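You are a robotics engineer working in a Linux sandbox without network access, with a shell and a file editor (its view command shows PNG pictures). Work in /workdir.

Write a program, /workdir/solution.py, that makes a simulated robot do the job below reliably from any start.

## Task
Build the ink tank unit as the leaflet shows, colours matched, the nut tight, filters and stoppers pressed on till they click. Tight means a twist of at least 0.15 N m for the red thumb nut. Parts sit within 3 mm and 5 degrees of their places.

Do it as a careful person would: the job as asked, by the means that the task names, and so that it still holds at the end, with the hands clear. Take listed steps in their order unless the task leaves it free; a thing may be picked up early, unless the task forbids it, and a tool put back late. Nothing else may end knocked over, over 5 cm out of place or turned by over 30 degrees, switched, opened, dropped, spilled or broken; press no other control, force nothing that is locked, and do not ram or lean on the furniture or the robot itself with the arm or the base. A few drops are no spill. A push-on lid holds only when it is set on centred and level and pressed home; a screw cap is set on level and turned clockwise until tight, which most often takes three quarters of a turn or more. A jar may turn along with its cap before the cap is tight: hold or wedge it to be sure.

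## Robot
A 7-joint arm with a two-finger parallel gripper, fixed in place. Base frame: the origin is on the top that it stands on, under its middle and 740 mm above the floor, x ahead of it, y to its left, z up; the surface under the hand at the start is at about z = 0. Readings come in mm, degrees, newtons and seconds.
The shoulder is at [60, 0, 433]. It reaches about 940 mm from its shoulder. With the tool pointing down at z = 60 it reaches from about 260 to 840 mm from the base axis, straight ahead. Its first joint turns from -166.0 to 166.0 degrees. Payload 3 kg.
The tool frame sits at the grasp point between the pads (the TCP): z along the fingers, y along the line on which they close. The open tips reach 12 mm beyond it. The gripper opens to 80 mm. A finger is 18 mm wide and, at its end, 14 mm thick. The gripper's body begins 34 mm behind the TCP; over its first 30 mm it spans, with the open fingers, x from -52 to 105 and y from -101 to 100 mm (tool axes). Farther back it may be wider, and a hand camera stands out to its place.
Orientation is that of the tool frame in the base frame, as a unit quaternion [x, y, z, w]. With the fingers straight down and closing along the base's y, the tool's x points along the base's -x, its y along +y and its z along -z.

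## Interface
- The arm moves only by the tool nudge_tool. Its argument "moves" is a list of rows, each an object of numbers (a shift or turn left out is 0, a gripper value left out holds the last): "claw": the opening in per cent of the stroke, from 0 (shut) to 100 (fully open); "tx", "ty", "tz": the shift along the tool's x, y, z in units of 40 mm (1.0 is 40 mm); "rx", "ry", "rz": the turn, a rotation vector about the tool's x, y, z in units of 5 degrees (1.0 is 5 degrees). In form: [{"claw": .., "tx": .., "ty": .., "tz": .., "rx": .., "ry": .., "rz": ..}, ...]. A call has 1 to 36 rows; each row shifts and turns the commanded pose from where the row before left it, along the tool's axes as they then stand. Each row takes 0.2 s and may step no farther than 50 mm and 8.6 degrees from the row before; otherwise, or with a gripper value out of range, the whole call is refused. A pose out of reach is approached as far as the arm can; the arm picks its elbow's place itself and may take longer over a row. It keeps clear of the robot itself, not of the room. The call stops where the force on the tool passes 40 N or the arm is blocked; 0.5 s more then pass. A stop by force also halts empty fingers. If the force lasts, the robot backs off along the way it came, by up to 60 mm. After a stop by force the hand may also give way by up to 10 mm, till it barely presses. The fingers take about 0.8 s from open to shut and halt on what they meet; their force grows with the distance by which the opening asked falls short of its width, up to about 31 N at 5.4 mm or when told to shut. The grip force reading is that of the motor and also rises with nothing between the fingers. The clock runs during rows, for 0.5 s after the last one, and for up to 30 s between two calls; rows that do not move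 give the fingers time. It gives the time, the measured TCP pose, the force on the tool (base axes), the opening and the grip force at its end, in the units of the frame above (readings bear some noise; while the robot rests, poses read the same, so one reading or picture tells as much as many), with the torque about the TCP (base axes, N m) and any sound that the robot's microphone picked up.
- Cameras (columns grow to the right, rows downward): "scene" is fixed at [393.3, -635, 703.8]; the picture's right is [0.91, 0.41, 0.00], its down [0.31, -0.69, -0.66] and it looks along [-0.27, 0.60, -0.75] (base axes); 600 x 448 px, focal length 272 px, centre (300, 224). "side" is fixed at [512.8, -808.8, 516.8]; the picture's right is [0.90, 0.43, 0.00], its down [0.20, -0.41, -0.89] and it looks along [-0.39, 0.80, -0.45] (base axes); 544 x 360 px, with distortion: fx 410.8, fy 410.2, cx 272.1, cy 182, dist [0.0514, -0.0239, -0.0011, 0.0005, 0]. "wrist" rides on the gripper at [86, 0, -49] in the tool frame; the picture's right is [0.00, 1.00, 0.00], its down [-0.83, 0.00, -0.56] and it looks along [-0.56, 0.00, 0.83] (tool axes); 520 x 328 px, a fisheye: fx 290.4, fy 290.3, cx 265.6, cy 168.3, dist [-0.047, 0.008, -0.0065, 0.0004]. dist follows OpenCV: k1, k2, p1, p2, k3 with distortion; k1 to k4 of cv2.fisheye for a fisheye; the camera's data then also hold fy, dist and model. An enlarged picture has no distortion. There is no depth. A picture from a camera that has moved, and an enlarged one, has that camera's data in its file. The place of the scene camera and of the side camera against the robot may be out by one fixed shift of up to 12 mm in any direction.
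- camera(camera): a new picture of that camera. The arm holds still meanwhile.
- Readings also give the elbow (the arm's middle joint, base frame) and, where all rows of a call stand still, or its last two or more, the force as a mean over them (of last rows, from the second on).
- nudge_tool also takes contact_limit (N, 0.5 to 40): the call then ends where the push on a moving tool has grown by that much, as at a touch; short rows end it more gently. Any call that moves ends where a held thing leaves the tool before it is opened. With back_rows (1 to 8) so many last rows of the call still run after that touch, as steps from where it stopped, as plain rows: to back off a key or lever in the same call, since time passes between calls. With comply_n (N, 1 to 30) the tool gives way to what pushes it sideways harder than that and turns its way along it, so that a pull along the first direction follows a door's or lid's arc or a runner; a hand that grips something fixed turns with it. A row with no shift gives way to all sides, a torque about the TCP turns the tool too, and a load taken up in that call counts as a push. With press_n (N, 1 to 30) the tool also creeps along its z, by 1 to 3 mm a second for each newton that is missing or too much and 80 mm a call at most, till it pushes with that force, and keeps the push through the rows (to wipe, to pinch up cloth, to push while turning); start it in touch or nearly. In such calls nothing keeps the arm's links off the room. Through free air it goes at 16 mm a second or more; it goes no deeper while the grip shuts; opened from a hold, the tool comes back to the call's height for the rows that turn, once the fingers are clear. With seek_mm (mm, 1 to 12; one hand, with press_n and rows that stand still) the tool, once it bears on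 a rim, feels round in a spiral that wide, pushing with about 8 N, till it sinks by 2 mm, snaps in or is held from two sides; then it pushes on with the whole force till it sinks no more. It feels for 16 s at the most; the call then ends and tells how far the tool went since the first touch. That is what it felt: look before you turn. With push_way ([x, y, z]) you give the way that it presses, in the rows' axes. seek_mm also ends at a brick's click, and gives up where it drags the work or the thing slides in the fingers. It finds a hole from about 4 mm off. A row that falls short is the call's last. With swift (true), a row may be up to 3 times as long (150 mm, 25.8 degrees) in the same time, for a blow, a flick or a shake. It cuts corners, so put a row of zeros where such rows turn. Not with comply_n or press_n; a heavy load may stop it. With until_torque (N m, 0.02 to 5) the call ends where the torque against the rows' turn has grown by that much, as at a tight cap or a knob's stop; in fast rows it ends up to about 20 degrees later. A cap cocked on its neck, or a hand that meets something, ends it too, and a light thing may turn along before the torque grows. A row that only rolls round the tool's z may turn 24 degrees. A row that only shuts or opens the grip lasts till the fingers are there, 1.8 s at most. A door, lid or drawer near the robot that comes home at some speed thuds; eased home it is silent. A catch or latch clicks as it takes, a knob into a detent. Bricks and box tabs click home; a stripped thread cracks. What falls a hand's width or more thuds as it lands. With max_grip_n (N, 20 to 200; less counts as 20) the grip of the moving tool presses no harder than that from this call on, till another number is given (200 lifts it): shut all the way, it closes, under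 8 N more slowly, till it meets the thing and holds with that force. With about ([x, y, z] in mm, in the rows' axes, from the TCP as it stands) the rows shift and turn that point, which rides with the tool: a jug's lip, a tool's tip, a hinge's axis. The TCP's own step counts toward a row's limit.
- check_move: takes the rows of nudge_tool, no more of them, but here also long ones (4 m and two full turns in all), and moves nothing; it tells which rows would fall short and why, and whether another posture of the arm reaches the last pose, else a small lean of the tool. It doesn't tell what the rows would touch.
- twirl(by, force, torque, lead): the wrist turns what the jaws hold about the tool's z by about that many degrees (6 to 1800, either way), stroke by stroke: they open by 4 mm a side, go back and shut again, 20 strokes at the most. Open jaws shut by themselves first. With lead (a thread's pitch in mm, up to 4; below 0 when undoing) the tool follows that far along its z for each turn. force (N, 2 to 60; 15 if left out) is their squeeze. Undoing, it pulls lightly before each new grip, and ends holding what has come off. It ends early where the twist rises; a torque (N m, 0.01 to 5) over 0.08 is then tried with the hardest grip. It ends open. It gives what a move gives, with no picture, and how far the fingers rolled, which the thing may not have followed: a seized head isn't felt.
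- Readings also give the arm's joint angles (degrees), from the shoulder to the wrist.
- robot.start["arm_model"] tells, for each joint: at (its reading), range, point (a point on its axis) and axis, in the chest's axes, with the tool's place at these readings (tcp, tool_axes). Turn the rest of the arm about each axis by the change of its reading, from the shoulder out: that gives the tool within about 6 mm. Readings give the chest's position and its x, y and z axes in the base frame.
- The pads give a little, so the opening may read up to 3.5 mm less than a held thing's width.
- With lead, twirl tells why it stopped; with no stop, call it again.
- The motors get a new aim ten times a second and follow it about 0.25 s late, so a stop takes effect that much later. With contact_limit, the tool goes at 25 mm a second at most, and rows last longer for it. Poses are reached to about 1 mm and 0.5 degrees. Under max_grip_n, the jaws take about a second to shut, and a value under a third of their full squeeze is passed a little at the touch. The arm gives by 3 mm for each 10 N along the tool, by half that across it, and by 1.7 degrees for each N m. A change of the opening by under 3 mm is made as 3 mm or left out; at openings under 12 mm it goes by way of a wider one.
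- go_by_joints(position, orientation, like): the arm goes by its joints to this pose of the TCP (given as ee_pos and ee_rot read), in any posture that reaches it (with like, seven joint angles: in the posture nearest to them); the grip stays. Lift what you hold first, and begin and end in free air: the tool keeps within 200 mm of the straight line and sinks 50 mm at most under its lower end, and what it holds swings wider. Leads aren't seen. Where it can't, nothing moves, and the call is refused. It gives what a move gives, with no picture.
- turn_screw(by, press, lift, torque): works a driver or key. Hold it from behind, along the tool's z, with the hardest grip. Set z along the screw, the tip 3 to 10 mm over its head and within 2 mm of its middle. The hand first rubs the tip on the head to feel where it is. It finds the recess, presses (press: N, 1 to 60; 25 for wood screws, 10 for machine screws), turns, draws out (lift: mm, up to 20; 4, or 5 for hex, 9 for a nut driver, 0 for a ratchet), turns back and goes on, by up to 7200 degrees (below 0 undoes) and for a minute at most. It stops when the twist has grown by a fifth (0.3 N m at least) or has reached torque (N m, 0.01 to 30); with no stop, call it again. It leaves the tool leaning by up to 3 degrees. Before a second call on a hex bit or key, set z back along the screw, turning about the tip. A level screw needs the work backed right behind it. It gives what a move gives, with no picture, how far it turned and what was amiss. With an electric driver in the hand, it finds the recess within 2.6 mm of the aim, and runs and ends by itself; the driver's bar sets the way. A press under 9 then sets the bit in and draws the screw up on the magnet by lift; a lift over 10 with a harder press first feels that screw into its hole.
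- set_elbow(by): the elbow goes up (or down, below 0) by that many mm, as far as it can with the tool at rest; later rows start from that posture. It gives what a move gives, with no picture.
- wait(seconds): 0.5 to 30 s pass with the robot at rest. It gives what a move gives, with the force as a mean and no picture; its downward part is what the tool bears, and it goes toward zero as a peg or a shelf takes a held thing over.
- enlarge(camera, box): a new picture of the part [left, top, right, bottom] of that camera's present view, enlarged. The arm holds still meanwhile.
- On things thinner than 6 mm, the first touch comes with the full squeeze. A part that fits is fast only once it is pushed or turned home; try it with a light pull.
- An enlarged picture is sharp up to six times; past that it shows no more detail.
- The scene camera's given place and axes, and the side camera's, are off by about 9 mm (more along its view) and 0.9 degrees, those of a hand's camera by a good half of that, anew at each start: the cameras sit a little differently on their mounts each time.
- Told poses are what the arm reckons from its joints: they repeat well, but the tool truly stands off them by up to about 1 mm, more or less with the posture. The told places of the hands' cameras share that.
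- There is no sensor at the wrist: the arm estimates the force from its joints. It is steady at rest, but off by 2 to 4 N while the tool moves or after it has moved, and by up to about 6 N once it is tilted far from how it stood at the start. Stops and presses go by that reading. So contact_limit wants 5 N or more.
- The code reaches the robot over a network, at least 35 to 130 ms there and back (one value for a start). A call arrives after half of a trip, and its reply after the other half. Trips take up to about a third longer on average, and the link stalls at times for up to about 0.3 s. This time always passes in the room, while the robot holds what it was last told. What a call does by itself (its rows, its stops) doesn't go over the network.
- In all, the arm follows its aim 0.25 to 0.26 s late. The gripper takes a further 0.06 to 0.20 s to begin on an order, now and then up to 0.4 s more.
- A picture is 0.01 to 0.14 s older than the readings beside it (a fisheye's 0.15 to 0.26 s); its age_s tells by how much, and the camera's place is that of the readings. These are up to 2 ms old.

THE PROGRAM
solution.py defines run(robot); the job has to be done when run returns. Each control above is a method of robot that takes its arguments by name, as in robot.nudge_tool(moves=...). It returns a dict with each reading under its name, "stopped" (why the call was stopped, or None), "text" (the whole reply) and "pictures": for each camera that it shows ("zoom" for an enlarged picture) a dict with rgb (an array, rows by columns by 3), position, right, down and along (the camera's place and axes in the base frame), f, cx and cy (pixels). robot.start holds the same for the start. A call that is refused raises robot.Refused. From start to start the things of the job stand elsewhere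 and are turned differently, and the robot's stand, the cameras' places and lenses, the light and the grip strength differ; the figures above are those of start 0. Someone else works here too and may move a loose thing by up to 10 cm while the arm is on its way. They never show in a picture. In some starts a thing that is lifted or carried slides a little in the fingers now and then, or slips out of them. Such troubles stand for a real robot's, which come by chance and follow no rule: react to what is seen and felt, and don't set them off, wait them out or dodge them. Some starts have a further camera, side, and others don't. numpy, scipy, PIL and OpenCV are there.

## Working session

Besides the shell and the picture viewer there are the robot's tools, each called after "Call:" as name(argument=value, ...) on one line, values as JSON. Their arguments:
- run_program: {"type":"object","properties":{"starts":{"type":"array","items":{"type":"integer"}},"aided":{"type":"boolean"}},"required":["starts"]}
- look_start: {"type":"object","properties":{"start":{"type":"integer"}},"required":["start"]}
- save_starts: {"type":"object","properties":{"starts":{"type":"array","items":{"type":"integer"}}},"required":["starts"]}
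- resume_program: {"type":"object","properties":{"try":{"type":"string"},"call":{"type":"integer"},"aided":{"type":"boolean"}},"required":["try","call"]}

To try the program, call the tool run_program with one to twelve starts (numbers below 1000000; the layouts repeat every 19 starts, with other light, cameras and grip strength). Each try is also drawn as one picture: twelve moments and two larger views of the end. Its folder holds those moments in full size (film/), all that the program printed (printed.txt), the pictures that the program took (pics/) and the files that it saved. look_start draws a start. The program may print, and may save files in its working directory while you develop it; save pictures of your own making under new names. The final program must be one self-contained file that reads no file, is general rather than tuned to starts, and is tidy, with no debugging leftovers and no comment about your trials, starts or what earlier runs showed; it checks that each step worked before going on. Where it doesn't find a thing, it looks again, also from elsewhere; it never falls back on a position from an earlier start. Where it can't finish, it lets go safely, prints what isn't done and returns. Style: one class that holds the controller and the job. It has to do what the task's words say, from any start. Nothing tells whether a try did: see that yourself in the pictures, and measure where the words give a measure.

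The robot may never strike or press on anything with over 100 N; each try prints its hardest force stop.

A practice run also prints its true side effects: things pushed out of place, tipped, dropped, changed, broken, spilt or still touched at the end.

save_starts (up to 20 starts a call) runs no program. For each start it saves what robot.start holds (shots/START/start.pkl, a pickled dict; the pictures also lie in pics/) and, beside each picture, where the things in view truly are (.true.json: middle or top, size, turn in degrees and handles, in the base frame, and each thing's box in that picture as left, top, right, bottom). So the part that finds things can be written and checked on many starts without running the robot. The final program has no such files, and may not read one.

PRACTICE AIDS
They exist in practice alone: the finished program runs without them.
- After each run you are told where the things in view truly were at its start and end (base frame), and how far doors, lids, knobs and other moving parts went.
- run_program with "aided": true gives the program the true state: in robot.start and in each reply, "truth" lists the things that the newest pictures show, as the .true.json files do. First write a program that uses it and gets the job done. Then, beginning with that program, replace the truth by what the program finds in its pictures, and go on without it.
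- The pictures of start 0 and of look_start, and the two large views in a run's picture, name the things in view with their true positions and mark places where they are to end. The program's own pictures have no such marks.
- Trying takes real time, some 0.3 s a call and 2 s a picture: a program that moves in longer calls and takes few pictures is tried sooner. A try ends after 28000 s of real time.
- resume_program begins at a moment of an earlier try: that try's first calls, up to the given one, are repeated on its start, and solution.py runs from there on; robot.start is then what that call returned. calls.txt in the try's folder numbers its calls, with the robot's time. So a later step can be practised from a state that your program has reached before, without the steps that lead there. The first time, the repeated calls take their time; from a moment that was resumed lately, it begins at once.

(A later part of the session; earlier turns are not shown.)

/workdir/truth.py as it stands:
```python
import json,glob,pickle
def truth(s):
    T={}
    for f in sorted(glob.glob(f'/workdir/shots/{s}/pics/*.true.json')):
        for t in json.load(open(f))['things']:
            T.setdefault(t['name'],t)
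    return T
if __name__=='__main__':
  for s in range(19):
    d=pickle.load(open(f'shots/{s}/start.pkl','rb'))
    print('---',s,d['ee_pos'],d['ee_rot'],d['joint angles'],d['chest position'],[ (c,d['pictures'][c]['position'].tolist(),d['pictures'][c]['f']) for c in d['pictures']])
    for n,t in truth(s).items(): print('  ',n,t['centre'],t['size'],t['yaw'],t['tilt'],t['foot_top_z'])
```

View /tmp/ma.png

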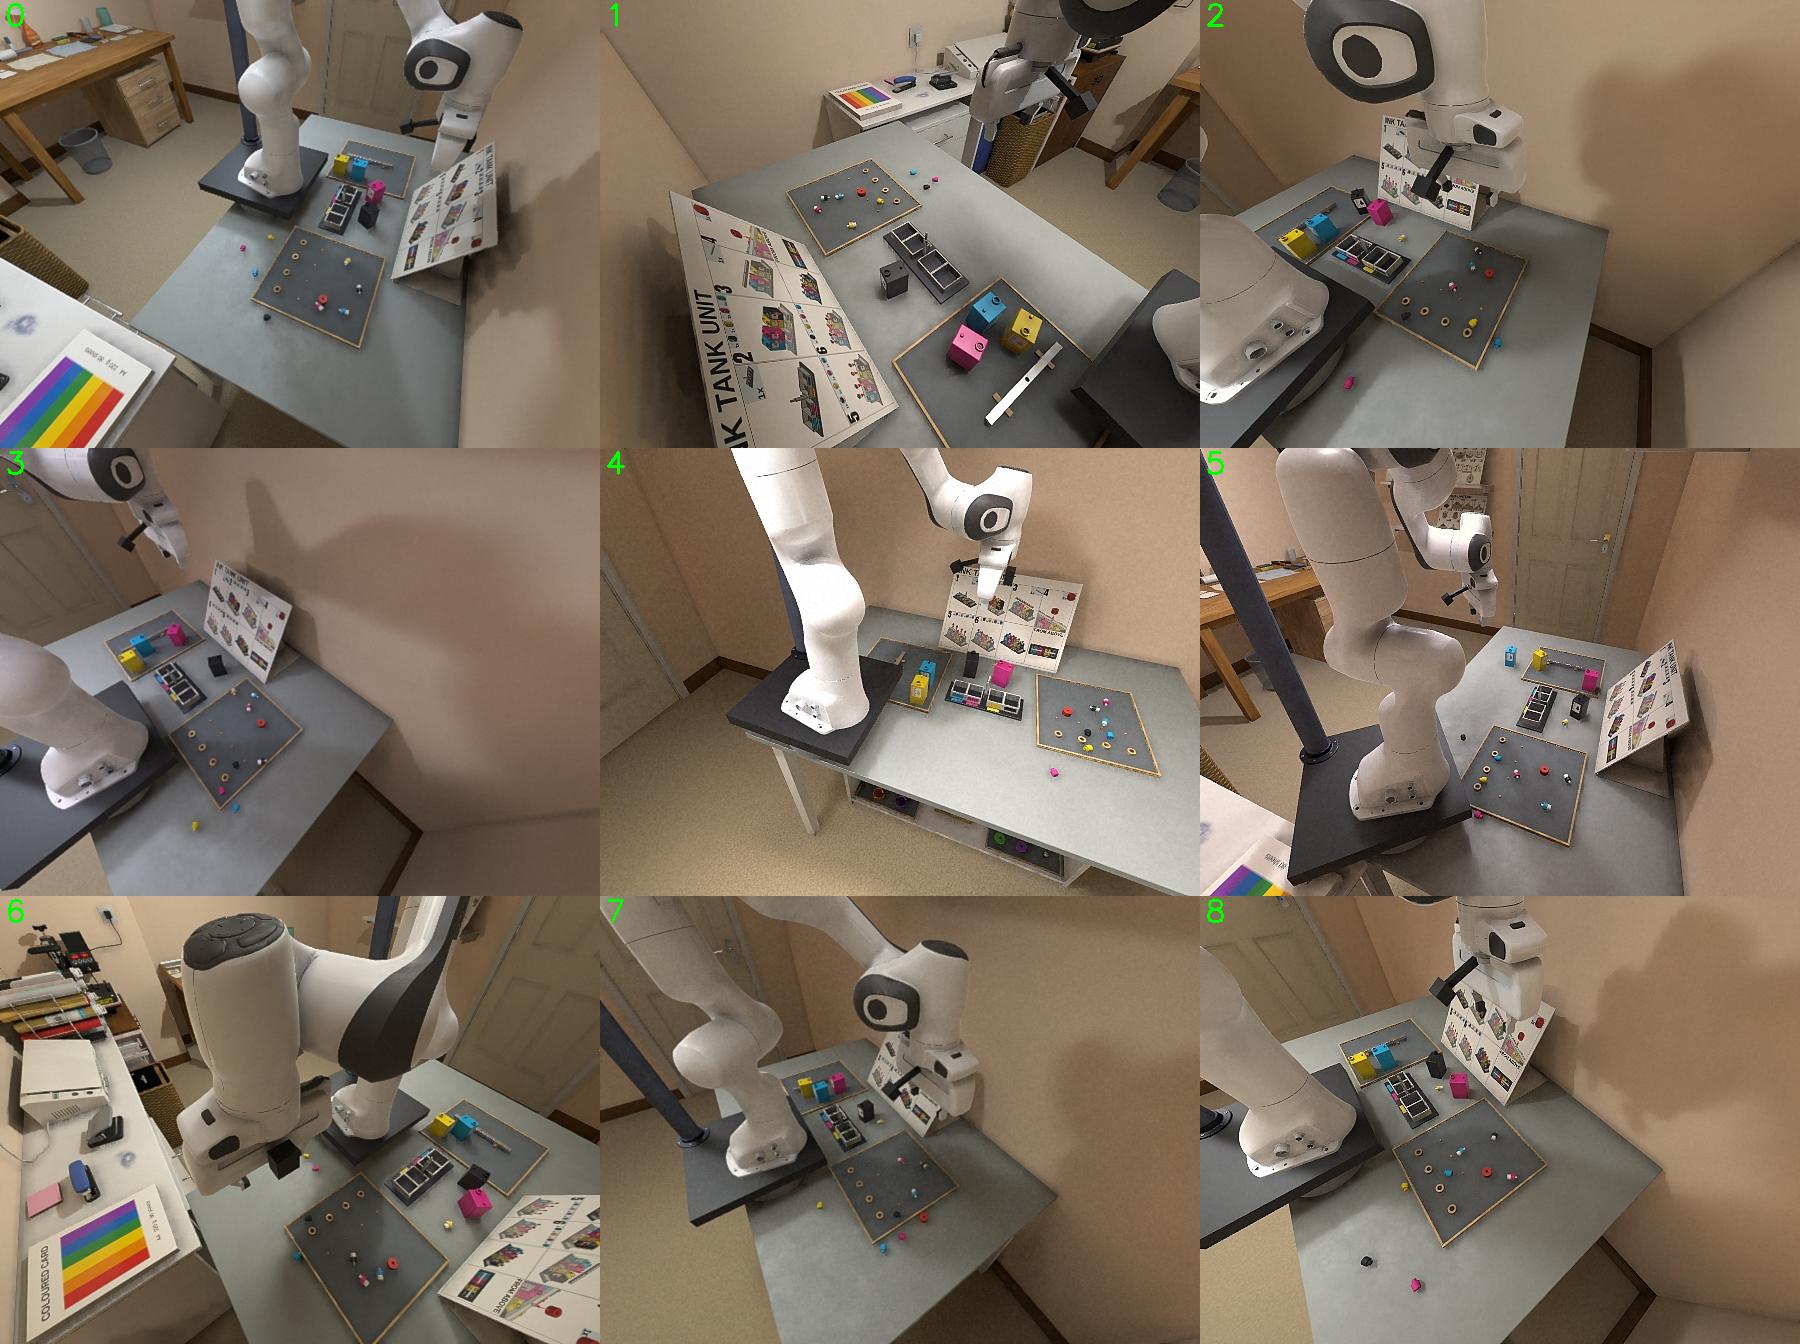

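```bash
cd /workdir; python3 truth.py | sed 's/\.0\b//g' | tail -n +186
```

```text
   ink tank holder [266, 150, 53] [230, 90, 105] -90 0 [0, 105]
   cyan ink tank [222, 408, 48] [40, 50, 83] -167 0 [6, 89]
   magenta ink tank [366, 156, 42] [40, 50, 83] -62 0 [0, 83]
   yellow ink tank [195, 340, 48] [40, 50, 83] -90 0 [6, 89]
   black ink tank [320, 336, 48] [40, 50, 83] -61 0 [6, 89]
   clamp bar [286, 460, 19] [200, 13, 10] 0 0 [14, 24]
   cyan stopper [239, -137, 14] [16, 16, 20] 36 90 [6, 22]
   cyan air filter [352, -119, 15] [17, 17, 25] 126 90 [6, 23]
   magenta air filter [346, -298, 10] [17, 17, 25] -34 119 [-5, 25]
   yellow stopper [207, -339, 8] [16, 16, 20] 60 90 [0, 16]
   yellow air filter [397, 64, 9] [17, 17, 25] -83 90 [0, 17]
   black air filter [428, -91, 15] [17, 17, 25] 173 90 [6, 23]
   red thumb nut [351, -215, 14] [25, 24, 15] -60 0 [6, 21]
   ink fittings tray [306, -140, 8] [290, 310, 15] -90 0 [0, 15]
   ink unit leaflet [581, 158, 133] [420, 193, 265] -91 0 [0, 265]
--- 12 [326.3, 275.7, 379.4] [0, 1, 0, 0] [45.4, -25.2, 0.6, 152.6, 0.3, 52.6, 45.8] [0.1, -0.1, 433.2] [('scene', [408.6, -483.4, 706.1], 265.4), ('wrist', [241.7, 275.8, 427.6], 290.4), ('side', [1225.9, -291.8, 353.1], 478.9)]
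   ink tank holder [450, 266, 53] [230, 90, 105] 0 0 [0, 105]
   cyan ink tank [260, 269, 48] [40, 50, 83] 0 0 [6, 89]
   magenta ink tank [246, 392, 48] [40, 50, 83] -28 0 [6, 89]
   yellow ink tank [260, 195, 48] [40, 50, 83] 0 0 [6, 89]
   black ink tank [386, 401, 42] [40, 50, 83] 14 0 [0, 83]
   clamp bar [140, 286, 19] [200, 13, 10] 90 0 [14, 24]
   cyan stopper [798, 142, 8] [16, 16, 20] -53 90 [0, 16]
   cyan air filter [718, 299, 14] [17, 17, 25] -88 90 [4, 24]
   magenta stopper [862, 237, 14] [16, 16, 20] -1 90 [5, 23]
   magenta air filter [806, 359, 14] [17, 17, 25] 12 90 [4, 24]
   yellow stopper [705, 231, 14] [16, 16, 20] 72 90 [3, 25]
   yellow air filter [491, 356, 9] [17, 17, 25] -153 90 [0, 17]
   black stopper [746, 122, 8] [16, 16, 20] -3 90 [0, 16]
   black air filter [690, 394, 14] [17, 17, 25] -60 90 [4, 24]
   red thumb nut [833, 313, 14] [25, 24, 15] 68 0 [6, 21]
   ink tank tray [160, 306, 7] [290, 310, 14] 0 0 [0, 14]
--- 13 [426.1, 265.7, 348] [0, 1, 0, 0] [32.4, -9.7, 3.5, 142.9, 0.8, 46.7, 35.3] [-0.1, 0, 432.9] [('scene', [230, -485, 545.9], 234.6), ('wrist', [341.6, 265.8, 396.4], 290.4), ('side', [34.2, 850.2, 358.7], 438.2)]
   ink tank holder [266, 50, 53] [230, 90, 105] -90 0 [0, 105]
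   cyan ink tank [107, 308, 42] [40, 50, 83] -20 0 [0, 83]
   magenta ink tank [370, 99, 42] [40, 50, 83] 15 0 [0, 83]
   yellow ink tank [240, 306, 48] [40, 50, 83] 158 0 [6, 89]
   black ink tank [443, -1, 42] [40, 50, 83] 141 0 [0, 83]
   clamp bar [286, 360, 19] [200, 13, 10] 0 0 [14, 24]
   cyan stopper [188, -341, 14] [16, 16, 20] -86 90 [4, 24]
   cyan air filter [325, -188, 14] [17, 17, 25] 149 90 [4, 24]
   magenta stopper [244, -187, 14] [16, 16, 20] -35 90 [5, 23]
   magenta air filter [400, -182, 14] [17, 17, 25] -90 90 [4, 24]
   yellow stopper [62, -235, 8] [16, 16, 20] -109 90 [0, 16]
   yellow air filter [358, 37, 9] [17, 17, 25] 39 90 [0, 17]
   black stopper [164, -171, 14] [16, 16, 20] -147 90 [4, 23]
   black air filter [349, -237, 14] [17, 17, 25] -69 90 [4, 24]
   red thumb nut [389, -259, 14] [25, 24, 15] 126 0 [6, 21]
   ink tank tray [306, 340, 7] [290, 310, 14] -90 0 [0, 14]
--- 14 [484, -38.5, 321.2] [0, 1, 0, 0.001] [2.7, -11.3, -8.1, 149.3, -2.4, 41.8, -3.4] [0, -0, 432.9] [('scene', [228.8, -483.3, 546.9], 293.5), ('wrist', [399.4, -38.2, 369.5], 290.4), ('side', [440.9, -1037.6, 497], 460.1)]
   ink tank holder [436, -59, 53] [230, 90, 105] -45 0 [0, 105]
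   cyan ink tank [303, 77, 48] [40, 50, 83] -45 0 [6, 89]
   magenta ink tank [515, 28, 42] [40, 50, 83] -167 0 [0, 83]
   yellow ink tank [260, 117, 48] [40, 50, 83] -56 0 [6, 89]
   black ink tank [459, 76, 42] [40, 50, 83] -140 0 [0, 83]
   clamp bar [230, 174, 19] [200, 13, 10] 45 0 [14, 24]
   cyan stopper [451, -338, 8] [16, 16, 20] 145 90 [0, 16]
   cyan air filter [706, -264, 15] [17, 17, 25] -146 90 [5, 25]
   magenta stopper [669, -387, 14] [16, 16, 20] 68 90 [3, 25]
   magenta air filter [786, -267, 14] [17, 17, 25] 155 90 [4, 24]
   yellow stopper [702, -407, 14] [16, 16, 20] 61 90 [4, 24]
   yellow air filter [613, 10, 9] [17, 17, 25] -168 90 [0, 17]
   black stopper [565, -452, 8] [16, 16, 20] 160 90 [0, 16]
   black air filter [768, -306, 14] [17, 17, 25] 136 90 [4, 24]
   red thumb nut [666, -246, 14] [25, 24, 15] -179 0 [6, 21]
   ink unit leaflet [662, 167, 133] [420, 193, 265] -45 0 [0, 265]
--- 15 [509.2, -92.2, 335.5] [0, 1, 0, 0] [25.1, -9.1, -36.8, 142.5, -7.7, 45.1, -5.9] [-0.2, 0, 432.9] [('scene', [212.7, -483.9, 703.6], 212.6), ('wrist', [423.5, -92.2, 383], 290.4), ('side', [-394.1, -712.3, 478.1], 478.9)]
   ink tank holder [266, 50, 53] [230, 90, 105] -90 0 [0, 105]
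   cyan ink tank [269, 240, 48] [40, 50, 83] -90 0 [6, 89]
   magenta ink tank [381, -39, 42] [40, 50, 83] -159 0 [0, 83]
   yellow ink tank [195, 240, 48] [40, 50, 83] -90 0 [6, 89]
   black ink tank [390, 122, 42] [40, 50, 83] 108 0 [0, 83]
   clamp bar [286, 360, 19] [200, 13, 10] 0 0 [14, 24]
   cyan stopper [97, -408, 8] [16, 16, 20] 25 90 [0, 16]
   cyan air filter [328, -349, 15] [17, 17, 25] 166 90 [6, 23]
   magenta stopper [53, -347, 8] [16, 16, 20] 21 90 [0, 16]
   magenta air filter [365, -366, 15] [17, 17, 25] 112 90 [6, 23]
   yellow stopper [245, -276, 14] [16, 16, 20] 75 90 [6, 22]
   yellow air filter [371, 32, 9] [17, 17, 25] -148 90 [0, 17]
   black stopper [173, -187, 14] [16, 16, 20] -168 90 [6, 22]
   black air filter [264, -73, 8] [17, 17, 25] 90 90 [-3, 20]
   red thumb nut [398, -265, 14] [25, 24, 15] 142 0 [6, 21]
   ink unit leaflet [586, 50, 133] [420, 193, 265] -90 0 [0, 265]
--- 16 [426.9, 241.3, 345.5] [0, 1, -0.001, 0] [31.7, -11.6, 1.7, 145.5, 0.4, 46.2, 33] [0, -0.2, 433.1] [('scene', [404.2, -628.1, 711.6], 273.6), ('wrist', [342.3, 241.5, 393.5], 290.4), ('side', [1252, -210.3, 329.7], 478.9)]
   ink tank holder [450, 266, 53] [230, 90, 105] 0 0 [0, 105]
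   cyan ink tank [260, 269, 48] [40, 50, 83] 0 0 [6, 89]
   magenta ink tank [237, 380, 48] [40, 50, 83] -48 0 [6, 89]
   yellow ink tank [260, 195, 48] [40, 50, 83] 0 0 [6, 89]
   black ink tank [412, 401, 42] [40, 50, 83] 107 0 [0, 83]
   clamp bar [140, 286, 19] [200, 13, 10] 90 0 [14, 24]
   cyan stopper [862, 252, 14] [16, 16, 20] -110 90 [6, 22]
   cyan air filter [813, 339, 15] [17, 17, 25] -51 90 [6, 23]
   magenta stopper [754, 94, 8] [16, 16, 20] 101 90 [0, 16]
   magenta air filter [713, 319, 15] [17, 17, 25] -52 90 [6, 23]
   yellow stopper [702, 149, 15] [16, 16, 20] 165 98 [4, 26]
   yellow air filter [620, 422, 15] [17, 17, 25] -85 90 [6, 23]
   black stopper [791, 181, 14] [16, 16, 20] -78 90 [6, 22]
   black air filter [777, 323, 15] [17, 17, 25] 112 90 [6, 23]
   red thumb nut [726, 424, 14] [25, 24, 15] 8 0 [6, 21]
   ink unit leaflet [450, 586, 133] [420, 193, 265] 0 0 [0, 265]
--- 17 [445.8, -191.2, 358.3] [0, 1, 0, 0] [11.6, -18.1, -37.8, 145.8, -14.5, 49.5, -15.3] [-0.1, -0.1, 433] [('scene', [222, -488.2, 700.7], 288.7), ('wrist', [361.1, -191, 406.4], 290.4), ('side', [-269.4, -725.4, 506.8], 418.9)]
   ink tank holder [266, 50, 53] [230, 90, 105] -90 0 [0, 105]
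   cyan ink tank [228, 305, 48] [40, 50, 83] 41 0 [6, 89]
   magenta ink tank [387, 271, 48] [40, 50, 83] -118 0 [6, 89]
   yellow ink tank [195, 240, 48] [40, 50, 83] -90 0 [6, 89]
   black ink tank [368, 123, 42] [40, 50, 83] 39 0 [0, 83]
   clamp bar [286, 360, 19] [200, 13, 10] 0 0 [14, 24]
   cyan stopper [141, -377, 8] [16, 16, 20] 16 90 [0, 16]
   cyan air filter [370, -179, 15] [17, 17, 25] 141 90 [6, 23]
   magenta stopper [56, -165, 8] [16, 16, 20] -23 90 [0, 16]
   magenta air filter [351, -352, 15] [17, 17, 25] 172 90 [6, 23]
   yellow stopper [52, -265, 8] [16, 16, 20] -144 90 [0, 16]
   yellow air filter [402, -4, 9] [17, 17, 25] 169 90 [0, 17]
   black stopper [241, -334, 14] [16, 16, 20] -76 90 [6, 22]
   black air filter [316, -360, 15] [17, 17, 25] -21 90 [6, 23]
   red thumb nut [408, -222, 14] [25, 24, 15] -65 0 [6, 21]
   ink fittings tray [306, -240, 8] [290, 310, 15] -78 0 [0, 15]
--- 18 [204.1, 432.8, 377.8] [0, 1, 0, 0] [69.7, -11.8, 1.9, 140.3, 0.5, 51.5, 71.2] [-0, 0, 433.2] [('scene', [403.3, -625.9, 557.9], 235.6), ('wrist', [119.6, 432.7, 426.2], 290.4), ('side', [1270, 44.5, 397.5], 439.7)]
   ink tank holder [400, 266, 53] [230, 90, 105] 0 0 [0, 105]
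   cyan ink tank [210, 269, 48] [40, 50, 83] 0 0 [6, 89]
   magenta ink tank [438, 354, 42] [40, 50, 83] -9 0 [0, 83]
   yellow ink tank [210, 195, 48] [40, 50, 83] 0 0 [6, 89]
   black ink tank [340, 443, 42] [40, 50, 83] 0 0 [0, 83]
   clamp bar [90, 286, 19] [200, 13, 10] 90 0 [14, 24]
   cyan stopper [694, 170, 14] [16, 16, 20] -17 90 [6, 22]
   cyan air filter [727, 338, 15] [17, 17, 25] 72 90 [6, 23]
   magenta stopper [732, 169, 14] [16, 16, 20] 73 90 [6, 22]
   magenta air filter [784, 340, 15] [17, 17, 25] -166 90 [6, 23]
   yellow stopper [722, 231, 14] [16, 16, 20] 113 90 [6, 22]
   yellow air filter [588, 378, 15] [17, 17, 25] 7 90 [6, 23]
   black stopper [667, 93, 8] [16, 16, 20] 37 90 [0, 16]
   black air filter [668, 356, 15] [17, 17, 25] 104 90 [6, 23]
   red thumb nut [648, 311, 14] [25, 24, 15] -61 0 [6, 21]
   ink unit leaflet [400, 586, 133] [420, 193, 265] 0 0 [0, 265]
```

View /tmp/mb.png

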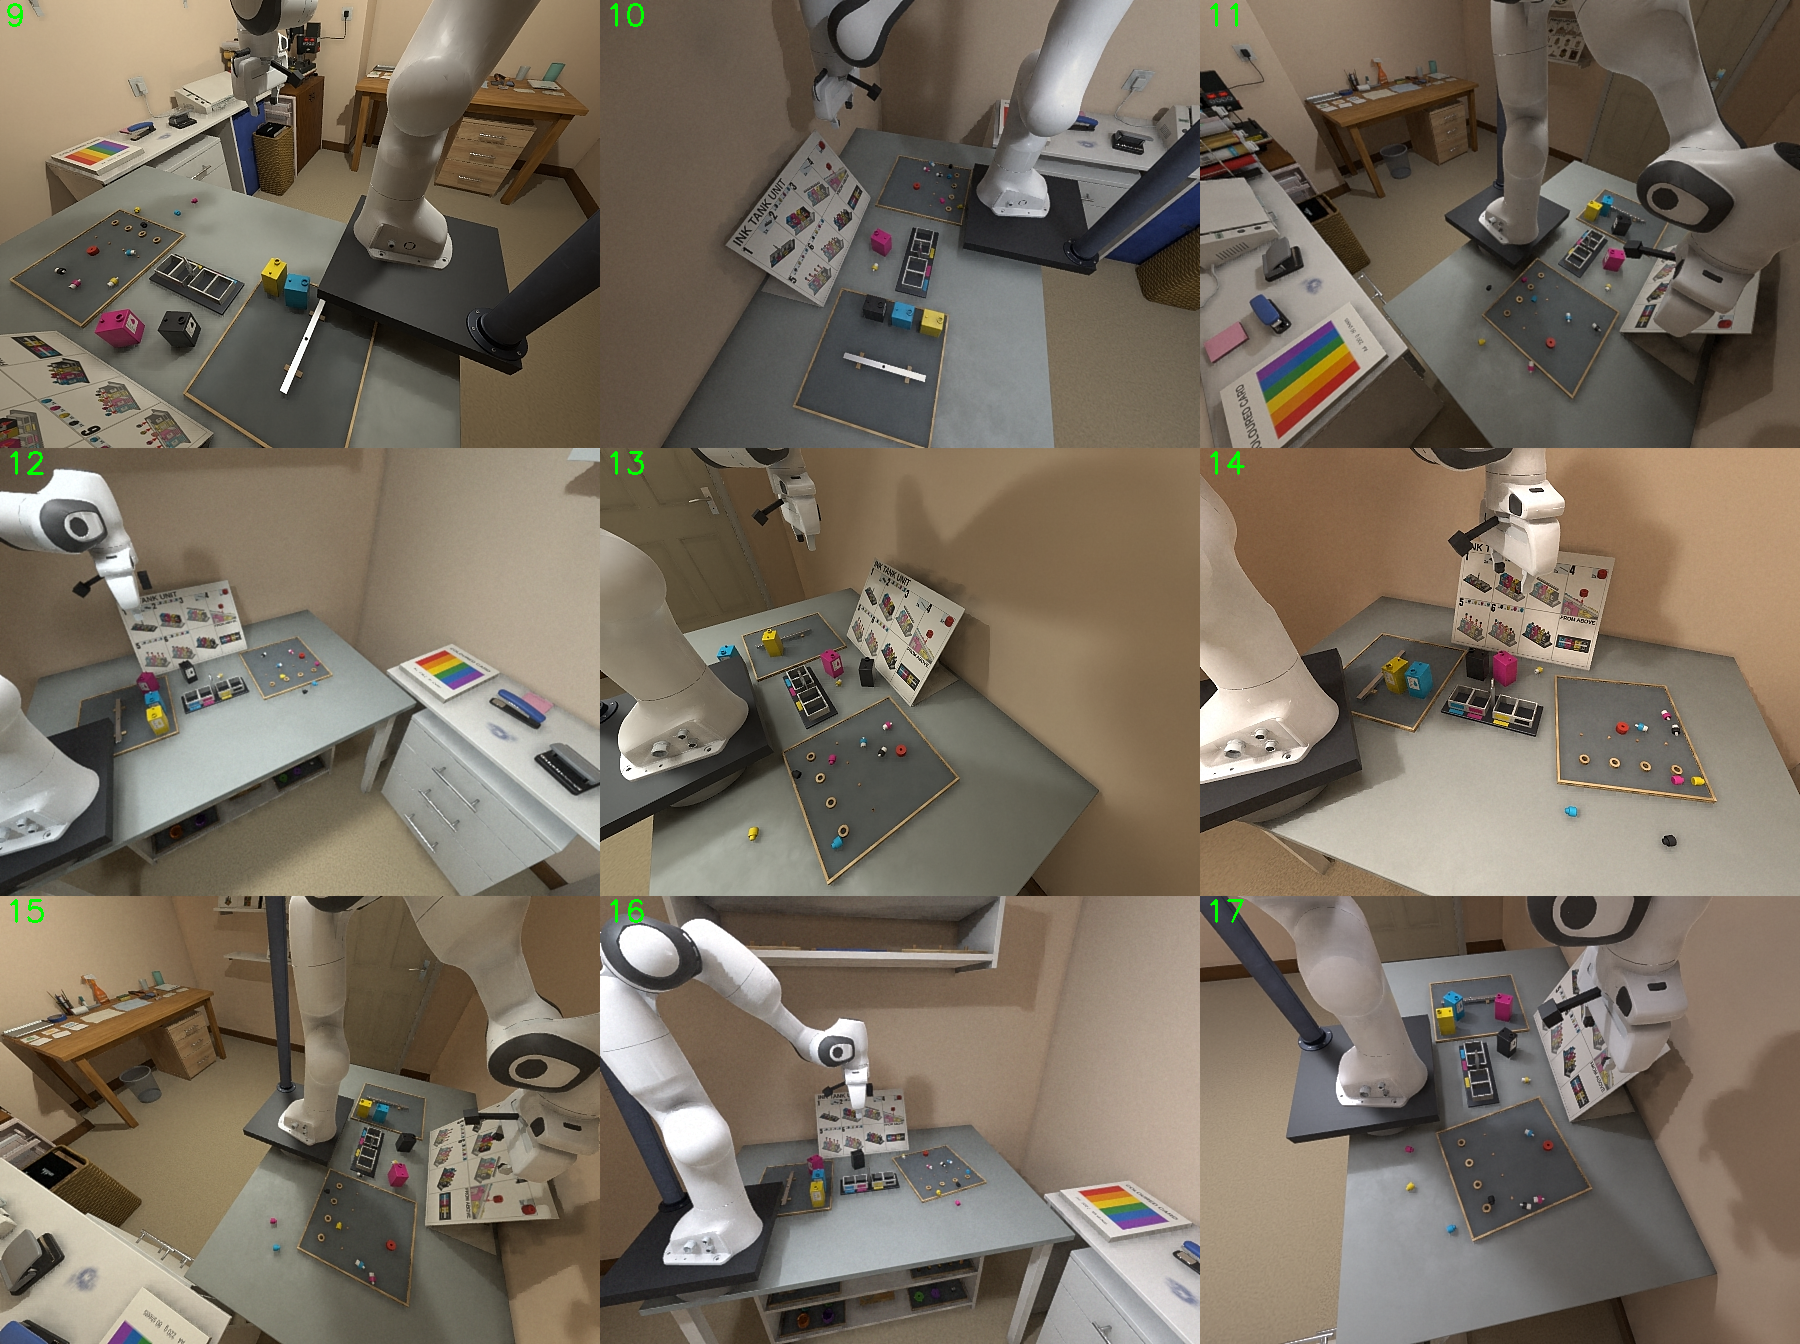

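```bash
cd /workdir; cat > solution.py <<'E'
import numpy as np, pickle
from scipy.spatial.transform import Rotation as Rot
def run(robot):
    r=robot.enlarge(camera='scene',box=[335,125,490,230])
    r=robot.enlarge(camera='scene',box=[340,130,415,185])
    r=robot.enlarge(camera='scene',box=[410,130,485,185])
    r=robot.enlarge(camera='scene',box=[335,175,410,230])
    r=robot.enlarge(camera='scene',box=[400,175,475,230])
    r=robot.enlarge(camera='scene',box=[335,215,435,290])
    r=robot.enlarge(camera='scene',box=[450,230,550,330])
    print(r['text'])
    print({k:(v if k!='rgb' else v.shape) for k,v in r['pictures']['zoom'].items()})
    r=robot.check_move(moves=[{'tz':5}])
    print(r)
    r=robot.nudge_tool(moves=[{'tz':-0.1}])
    print(r['text'],r['pictures'].keys(), r.keys())
    print([a for a in dir(robot) if not a.startswith('_')])
E
```

```text
(no output)
```

Call:
run_program(starts=[4])

```text
start 4: the program ran to its end; ended at 2 s after 9 calls; force stops 0; side effects: none; picture: runs/002_start4/film.png
truly, at the start (base frame, mm): ink tank holder middle [400.0, 266.0, 53.0], turned 0.0 degrees; cyan ink tank middle [210.0, 269.0, 48.0], turned 0.0 degrees; magenta ink tank middle [436.0, 374.0, 42.0], turned -108.0 degrees; yellow ink tank middle [210.0, 195.0, 48.0], turned 0.0 degrees; black ink tank middle [332.0, 382.0, 42.0], turned -172.0 degrees; clamp bar middle [90.0, 286.0, 19.0], turned 90.0 degrees; cyan stopper middle [746.0, 249.0, 14.0], turned 91.0 degrees; cyan air filter middle [738.0, 297.0, 15.0], turned -107.0 degrees; magenta stopper middle [603.0, 75.0, 8.0], turned 118.0 degrees; magenta air filter middle [750.0, 384.0, 15.0], turned 86.0 degrees; yellow stopper middle [684.0, 179.0, 14.0],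 turned -147.0 degrees; yellow air filter middle [409.0, 448.0, 9.0], turned 60.0 degrees; black stopper middle [689.0, 235.0, 14.0], turned -86.0 degrees; black air filter middle [714.0, 343.0, 15.0], turned -12.0 degrees; red thumb nut middle [638.0, 298.0, 14.0], turned 140.0 degrees; ink unit leaflet middle [400.0, 586.0, 133.0], turned 0.0 degrees
truly, at the end (base frame, mm): ink tank holder middle [400.0, 266.0, 53.0], turned 0.0 degrees; cyan ink tank middle [210.0, 269.0, 48.0], turned 0.0 degrees; magenta ink tank middle [436.0, 374.0, 42.0], turned -108.0 degrees; yellow ink tank middle [210.0, 195.0, 48.0], turned 0.0 degrees; black ink tank middle [332.0, 382.0, 42.0], turned -172.0 degrees; clamp bar middle [90.0, 286.0, 19.0], turned 90.0 degrees; cyan stopper middle [746.0, 249.0, 14.0], turned 91.0 degrees; cyan air filter middle [738.0, 297.0, 15.0], turned -107.0 degrees; magenta stopper middle [603.0, 75.0, 8.0], turned 118.0 degrees; magenta air filter middle [750.0, 384.0, 15.0], turned 86.0 degrees; yellow stopper middle [684.0, 179.0, 14.0], turned -147.0 degrees; yellow air filter middle [409.0, 448.0, 9.0], turned 60.0 degrees; black stopper middle [689.0, 235.0, 14.0], turned -86.0 degrees; black air filter middle [714.0, 343.0, 15.0], turned -12.0 degrees; red thumb nut middle [638.0, 298.0, 14.0], turned 140.0 degrees; ink unit leaflet middle [400.0, 586.0, 133.0], turned 0.0 degrees
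4.48 times; it has an f, cx and cy of its own
{'position': array([ 393.2, -482.6,  706.2]), 'right': array([0.9309, 0.3652, 0.    ]), 'down': array([ 0.2397, -0.6111, -0.7544]), 'along': array([-0.2755,  0.7023, -0.6565]), 'f': 1384.1, 'cx': -596.0, 'cy': -26.9, 'age_s': 0.085, 'rgb': (448, 600, 3)}
{'stopped': None, 'text': 'every row is in reach', 'every row is in reach': '', 'pictures': {}}
time: 1.9
ee_pos: [341.8, 322.2, 321.2]
ee_rot: [0.001, 1.0, 0.0, 0.0]
force: [-0.4, -0.4, -0.3]
ft_torque: [0.06, -0.07, 0.1]
finger_gap: 79.9
gripper_force: 0.1
joint angles: [45.9, -10.8, 3.0, 148.8, 0.9, 42.0, 48.3]
elbow: [71.9, 19.1, 758.9]
joints allow a turn about the tool's z of: [70.0, -260.0]
chest position: [0.0, 0.0, 433.0]
chest axes: [[1.0, 0.0, 0.0], [0.0, 1.0, 0.0], [0.0, 0.0, 1.0]] dict_keys([]) dict_keys(['stopped', 'text', 'time', 'ee_pos', 'ee_rot', 'force', 'ft_torque', 'finger_gap', 'gripper_force', 'joint angles', 'elbow', "joints allow a turn about the tool's z of", 'chest position', 'chest axes', 'pictures'])
['Refused', 'start']
```

Call:
look_start(start=4)

```text
time: 0.0
ee_pos: [341.8, 322.4, 317.1]
ee_rot: [0.001, 1.0, 0.0, 0.0]
force: [0.0, 0.0, 0.0]
ft_torque: [0.0, 0.0, 0.0]
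finger_gap: 79.9
gripper_force: 0.0
joint angles: [45.9, -10.2, 3.0, 149.0, 0.8, 41.3, 48.3]
elbow: [74.0, 21.1, 759.0]
chest position: [0.0, 0.0, 433.0]
chest axes: [[1.0, -0.0002, 0.0], [0.0002, 1.0, 0.0], [0.0, 0.0, 1.0]]
pictures: runs/003_start4/pics/000_scene.png, runs/003_start4/pics/000_wrist.png, runs/003_start4/pics/000_side.png
```

```bash
cd /workdir; ls -R runs/002_start4; cat runs/002_start4/calls.txt; python3 -c "
import cv2,numpy as np,glob
f=sorted(glob.glob('runs/002_start4/pics/*zoom*.png')); print(f)
ims=[cv2.imread(x) for x in f]; print([i.shape for i in ims])
ims=[cv2.resize(i,(600,440)) for i in ims]
cv2.imwrite('/tmp/a.png',np.vstack([np.hstack(ims[1:4]),np.hstack(ims[4:7])]))
"
```

```text
runs/002_start4:
calls.txt
film
film.png
pics
printed.txt
solution.py

runs/002_start4/film:
00_0s.png
01_0s.png
02_0s.png
03_0s.png
04_0s.png
05_0s.png
06_2s.png
07_2s.png
08_2s.png
09_2s.png
10_2s.png
11_2s.png

runs/002_start4/pics:
000_scene.json
000_scene.png
000_side.json
000_side.png
000_wrist.json
000_wrist.png
001_zoom.json
001_zoom.png
002_zoom.json
002_zoom.png
003_zoom.json
003_zoom.png
004_zoom.json
004_zoom.png
005_zoom.json
005_zoom.png
006_zoom.json
006_zoom.png
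007_zoom.json
007_zoom.png
1 0.1 s enlarge
2 0.2 s enlarge
3 0.3 s enlarge
4 0.5 s enlarge
5 0.6 s enlarge
6 0.8 s enlarge
7 0.9 s enlarge
8 1.1 s check_move
9 1.9 s nudge_tool
['runs/002_start4/pics/001_zoom.png', 'runs/002_start4/pics/002_zoom.png', 'runs/002_start4/pics/003_zoom.png', 'runs/002_start4/pics/004_zoom.png', 'runs/002_start4/pics/005_zoom.png', 'runs/002_start4/pics/006_zoom.png', 'runs/002_start4/pics/007_zoom.png']
[(448, 600, 3), (448, 600, 3), (448, 600, 3), (448, 600, 3), (448, 600, 3), (448, 600, 3), (448, 600, 3)]
```

View /tmp/a.png

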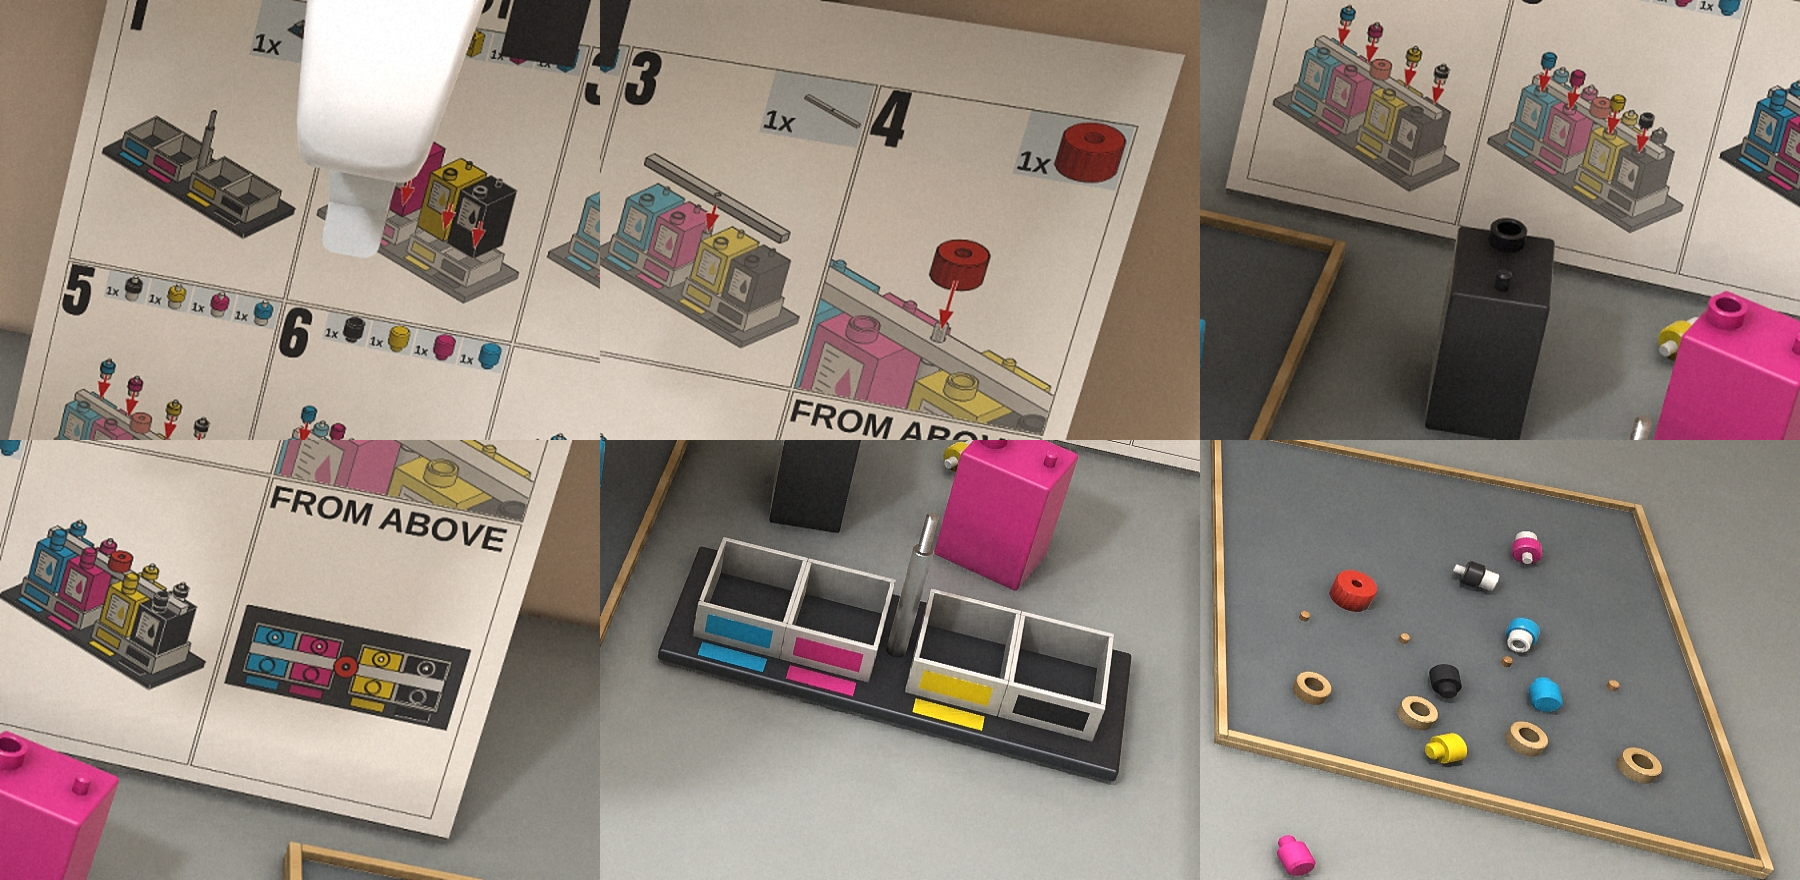

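View /workdir/runs/002_start4/film.png

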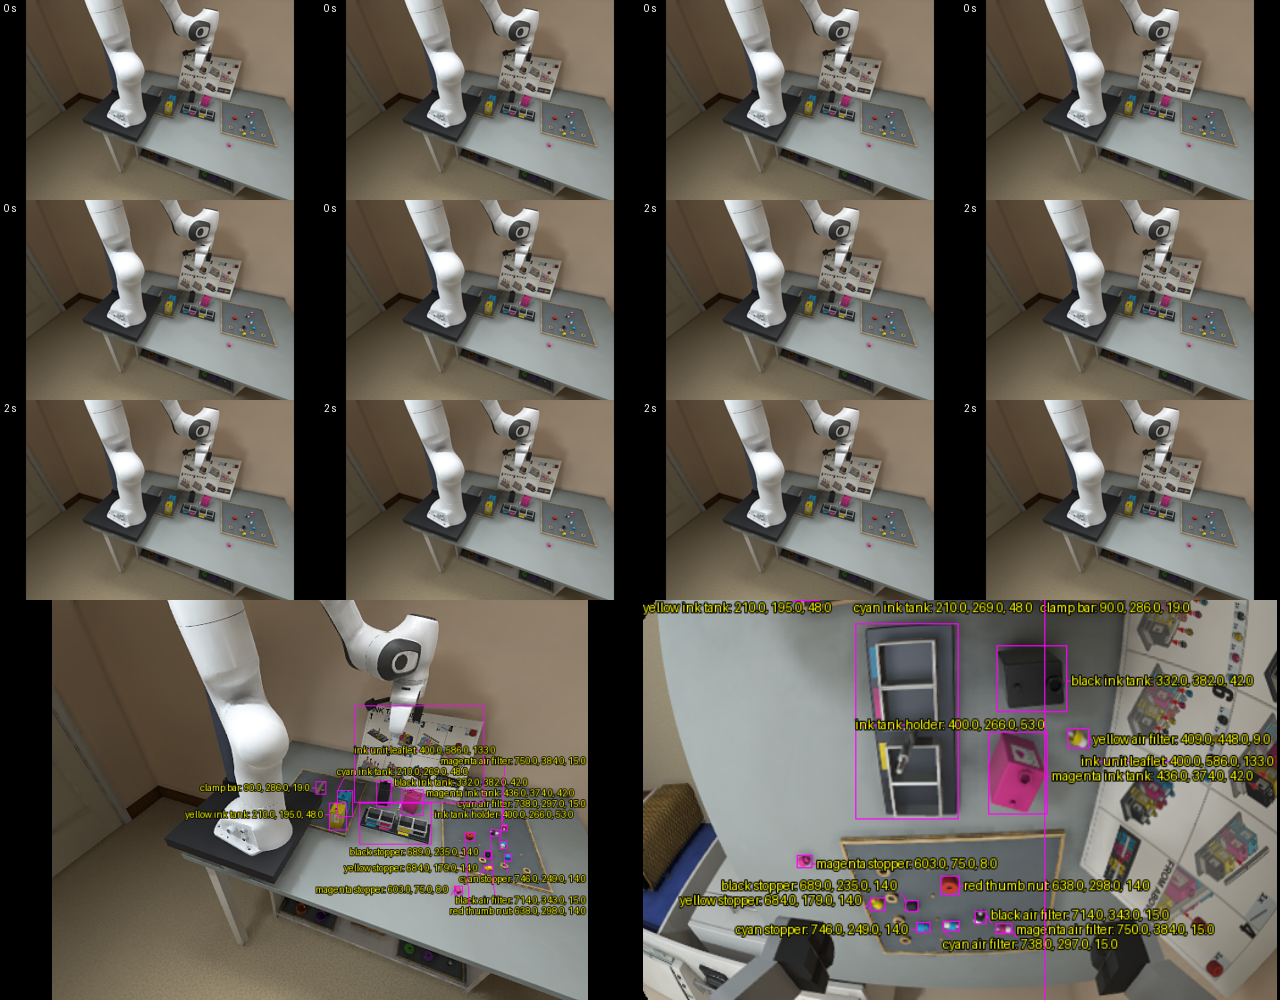

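```bash
mkdir -p /workdir/dev; cd /workdir; cat > dev/base.py <<'E'
import numpy as np, pickle, cv2, json, os, sys, time
from scipy.spatial.transform import Rotation as Rot
def Rz(a): return Rot.from_euler('z',a,degrees=True).as_matrix()
def Ry(a): return Rot.from_euler('y',a,degrees=True).as_matrix()
def Rx(a): return Rot.from_euler('x',a,degrees=True).as_matrix()
DOWN=np.diag([-1.,1,-1])
def down(yaw,tilt=0,roll=0): return Rz(yaw)@DOWN@Ry(tilt)@Rx(roll)
class Dev:
    def __init__(s,robot):
        s.r=robot; s.take(robot.start); s.claw=s.last['finger_gap']/0.8; s.shots=[]
    def take(s,r):
        if 'ee_pos' in r:
            s.last=r; s.p=np.array(r['ee_pos'],float); s.R=Rot.from_quat(r['ee_rot']).as_matrix(); s.q=np.array(r['joint angles'])
        return r
    def rows(s,p,R,step=45,turn=8,p0=None,R0=None):
        p0=s.p if p0 is None else p0; R0=s.R if R0 is None else R0
        d=np.array(p,float)-p0; w=Rot.from_matrix(R0.T@R).as_rotvec()
        n=max(1,int(np.ceil(max(np.linalg.norm(d)/step,np.degrees(np.linalg.norm(w))/turn))))
        out=[]
        for i in range(n):
            Ri=R0@Rot.from_rotvec(w*i/n).as_matrix(); t=Ri.T@d/n/40; r=np.degrees(w)/n/5
            out.append(dict(tx=float(t[0]),ty=float(t[1]),tz=float(t[2]),rx=float(r[0]),ry=float(r[1]),rz=float(r[2])))
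        return out
    def go(s,p,R=None,step=45,turn=8,say=False,**k):
        R=s.R if R is None else R
        rows=s.rows(p,R,step,turn)
        for i in range(0,len(rows),36):
            r=s.take(s.r.nudge_tool(moves=rows[i:i+36],**k))
            if r['stopped']: print('STOP',r['stopped']); break
        e=np.degrees(Rot.from_matrix(s.R.T@R).magnitude())
        if say or np.linalg.norm(s.p-p)>1.5 or e>1: print('go',np.round(p,1),'->',s.p,'rot err %.2f'%e,'F',r['force'],'q',s.q)
        return r
    def grip(s,mm,**k):
        return s.take(s.r.nudge_tool(moves=[dict(claw=mm/0.8)],**k))
    def keep(s,r,tag):
        for c,p in r['pictures'].items():
            s.shots.append(dict(tag=tag,cam=c,pic=p,p=s.p.copy(),R=s.R.copy(),q=s.q.copy(),gap=s.last['finger_gap'],truth=r.get('truth')))
        return r
    def cam(s,c='wrist',tag=''): return s.keep(s.take(s.r.camera(camera=c)),tag)
    def zoom(s,box,c='wrist',tag=''): return s.keep(s.take(s.r.enlarge(camera=c,box=[int(round(b)) for b in box])),tag)
    def wrist_px(s,X):
        t=s.R.T@(np.array(X,float)-s.p)-[84.5,0,-48.2]
        v=np.array([t[1],-.826*t[0]-.5636*t[2],-.5636*t[0]+.826*t[2]])
        r=np.hypot(v[0],v[1]); th=np.arctan2(r,v[2]); th*=1-.047*th**2+.008*th**4
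        return np.array([265.6,168.3])+290.4*th*v[:2]/max(r,1e-9)
    def zoom_at(s,X,mag=4,tag=''):
        u=s.wrist_px(X); h=np.array([260,164])/mag
        u=np.clip(u,h,[520,328]-h)
        return s.zoom([*(u-h),*(u+h)],tag=tag)
    def zoom_fixed(s,X,c='scene',mag=4,tag=''):
        P=s.r.start['pictures'][c]; d=np.array(X)-P['position']; H,W=P['rgb'].shape[:2]
        u=np.array([P['cx'],P['cy']])+P['f']*np.array([d@P['right'],d@P['down']])/(d@P['along'])
        h=np.array([W,H])/2/mag; u=np.clip(u,h,[W,H]-h)
        return s.zoom([*(u-h),*(u+h)],c,tag)
    def look(s,X,R,dist,v=0):
        a=R@Ry(-34.3-v)@np.array([0,0,1.])
        return s.go(np.array(X)-a*dist-R@[84.5,0,-48.2],R)
    def save(s): pickle.dump(s.shots,open('shots.pkl','wb'))
E
cat > dev/e1.py <<'E'
def run(robot):
    d=Dev(robot)
    print(os.getcwd(), os.listdir('.'), os.path.exists('/workdir/dev/base.py'))
    print(robot.start.get('truth'))
    d.go([450,150,300],down(0))
    for y in (-20,70):
        d.go([450,50,200],down(y)); d.zoom_fixed(d.p+[0,0,60],'scene',4,'grip'); d.zoom_fixed(d.p+[0,0,60],'side',2,'grip')
    d.grip(0); d.zoom_fixed(d.p+[0,0,20],'side',5,'grip'); d.cam(tag='shut')
    d.zoom([200,240,330,328],tag='shut')
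    d.grip(30); d.zoom([160,200,370,328],tag='30')
    d.go([450,50,200],down(0)); d.zoom_fixed(d.p+[0,0,20],'side',5,'grip')
    d.grip(80)
    d.go([450,150,250],down(0))
    H=[400,266,20]
    for yaw,tilt in ((90,0),(90,-20),(0,0),(45,-20)):
        d.look(H,down(yaw,tilt),260); d.cam(tag='holder'); r=d.zoom_at(H,1.8,'holder')
    print({k:(v if k!='rgb' else v.shape) for k,v in r['pictures']['zoom'].items()}, r['text'])
    d.save()
E
cat dev/base.py dev/e1.py > solution.py
```

```text
(no output)
```

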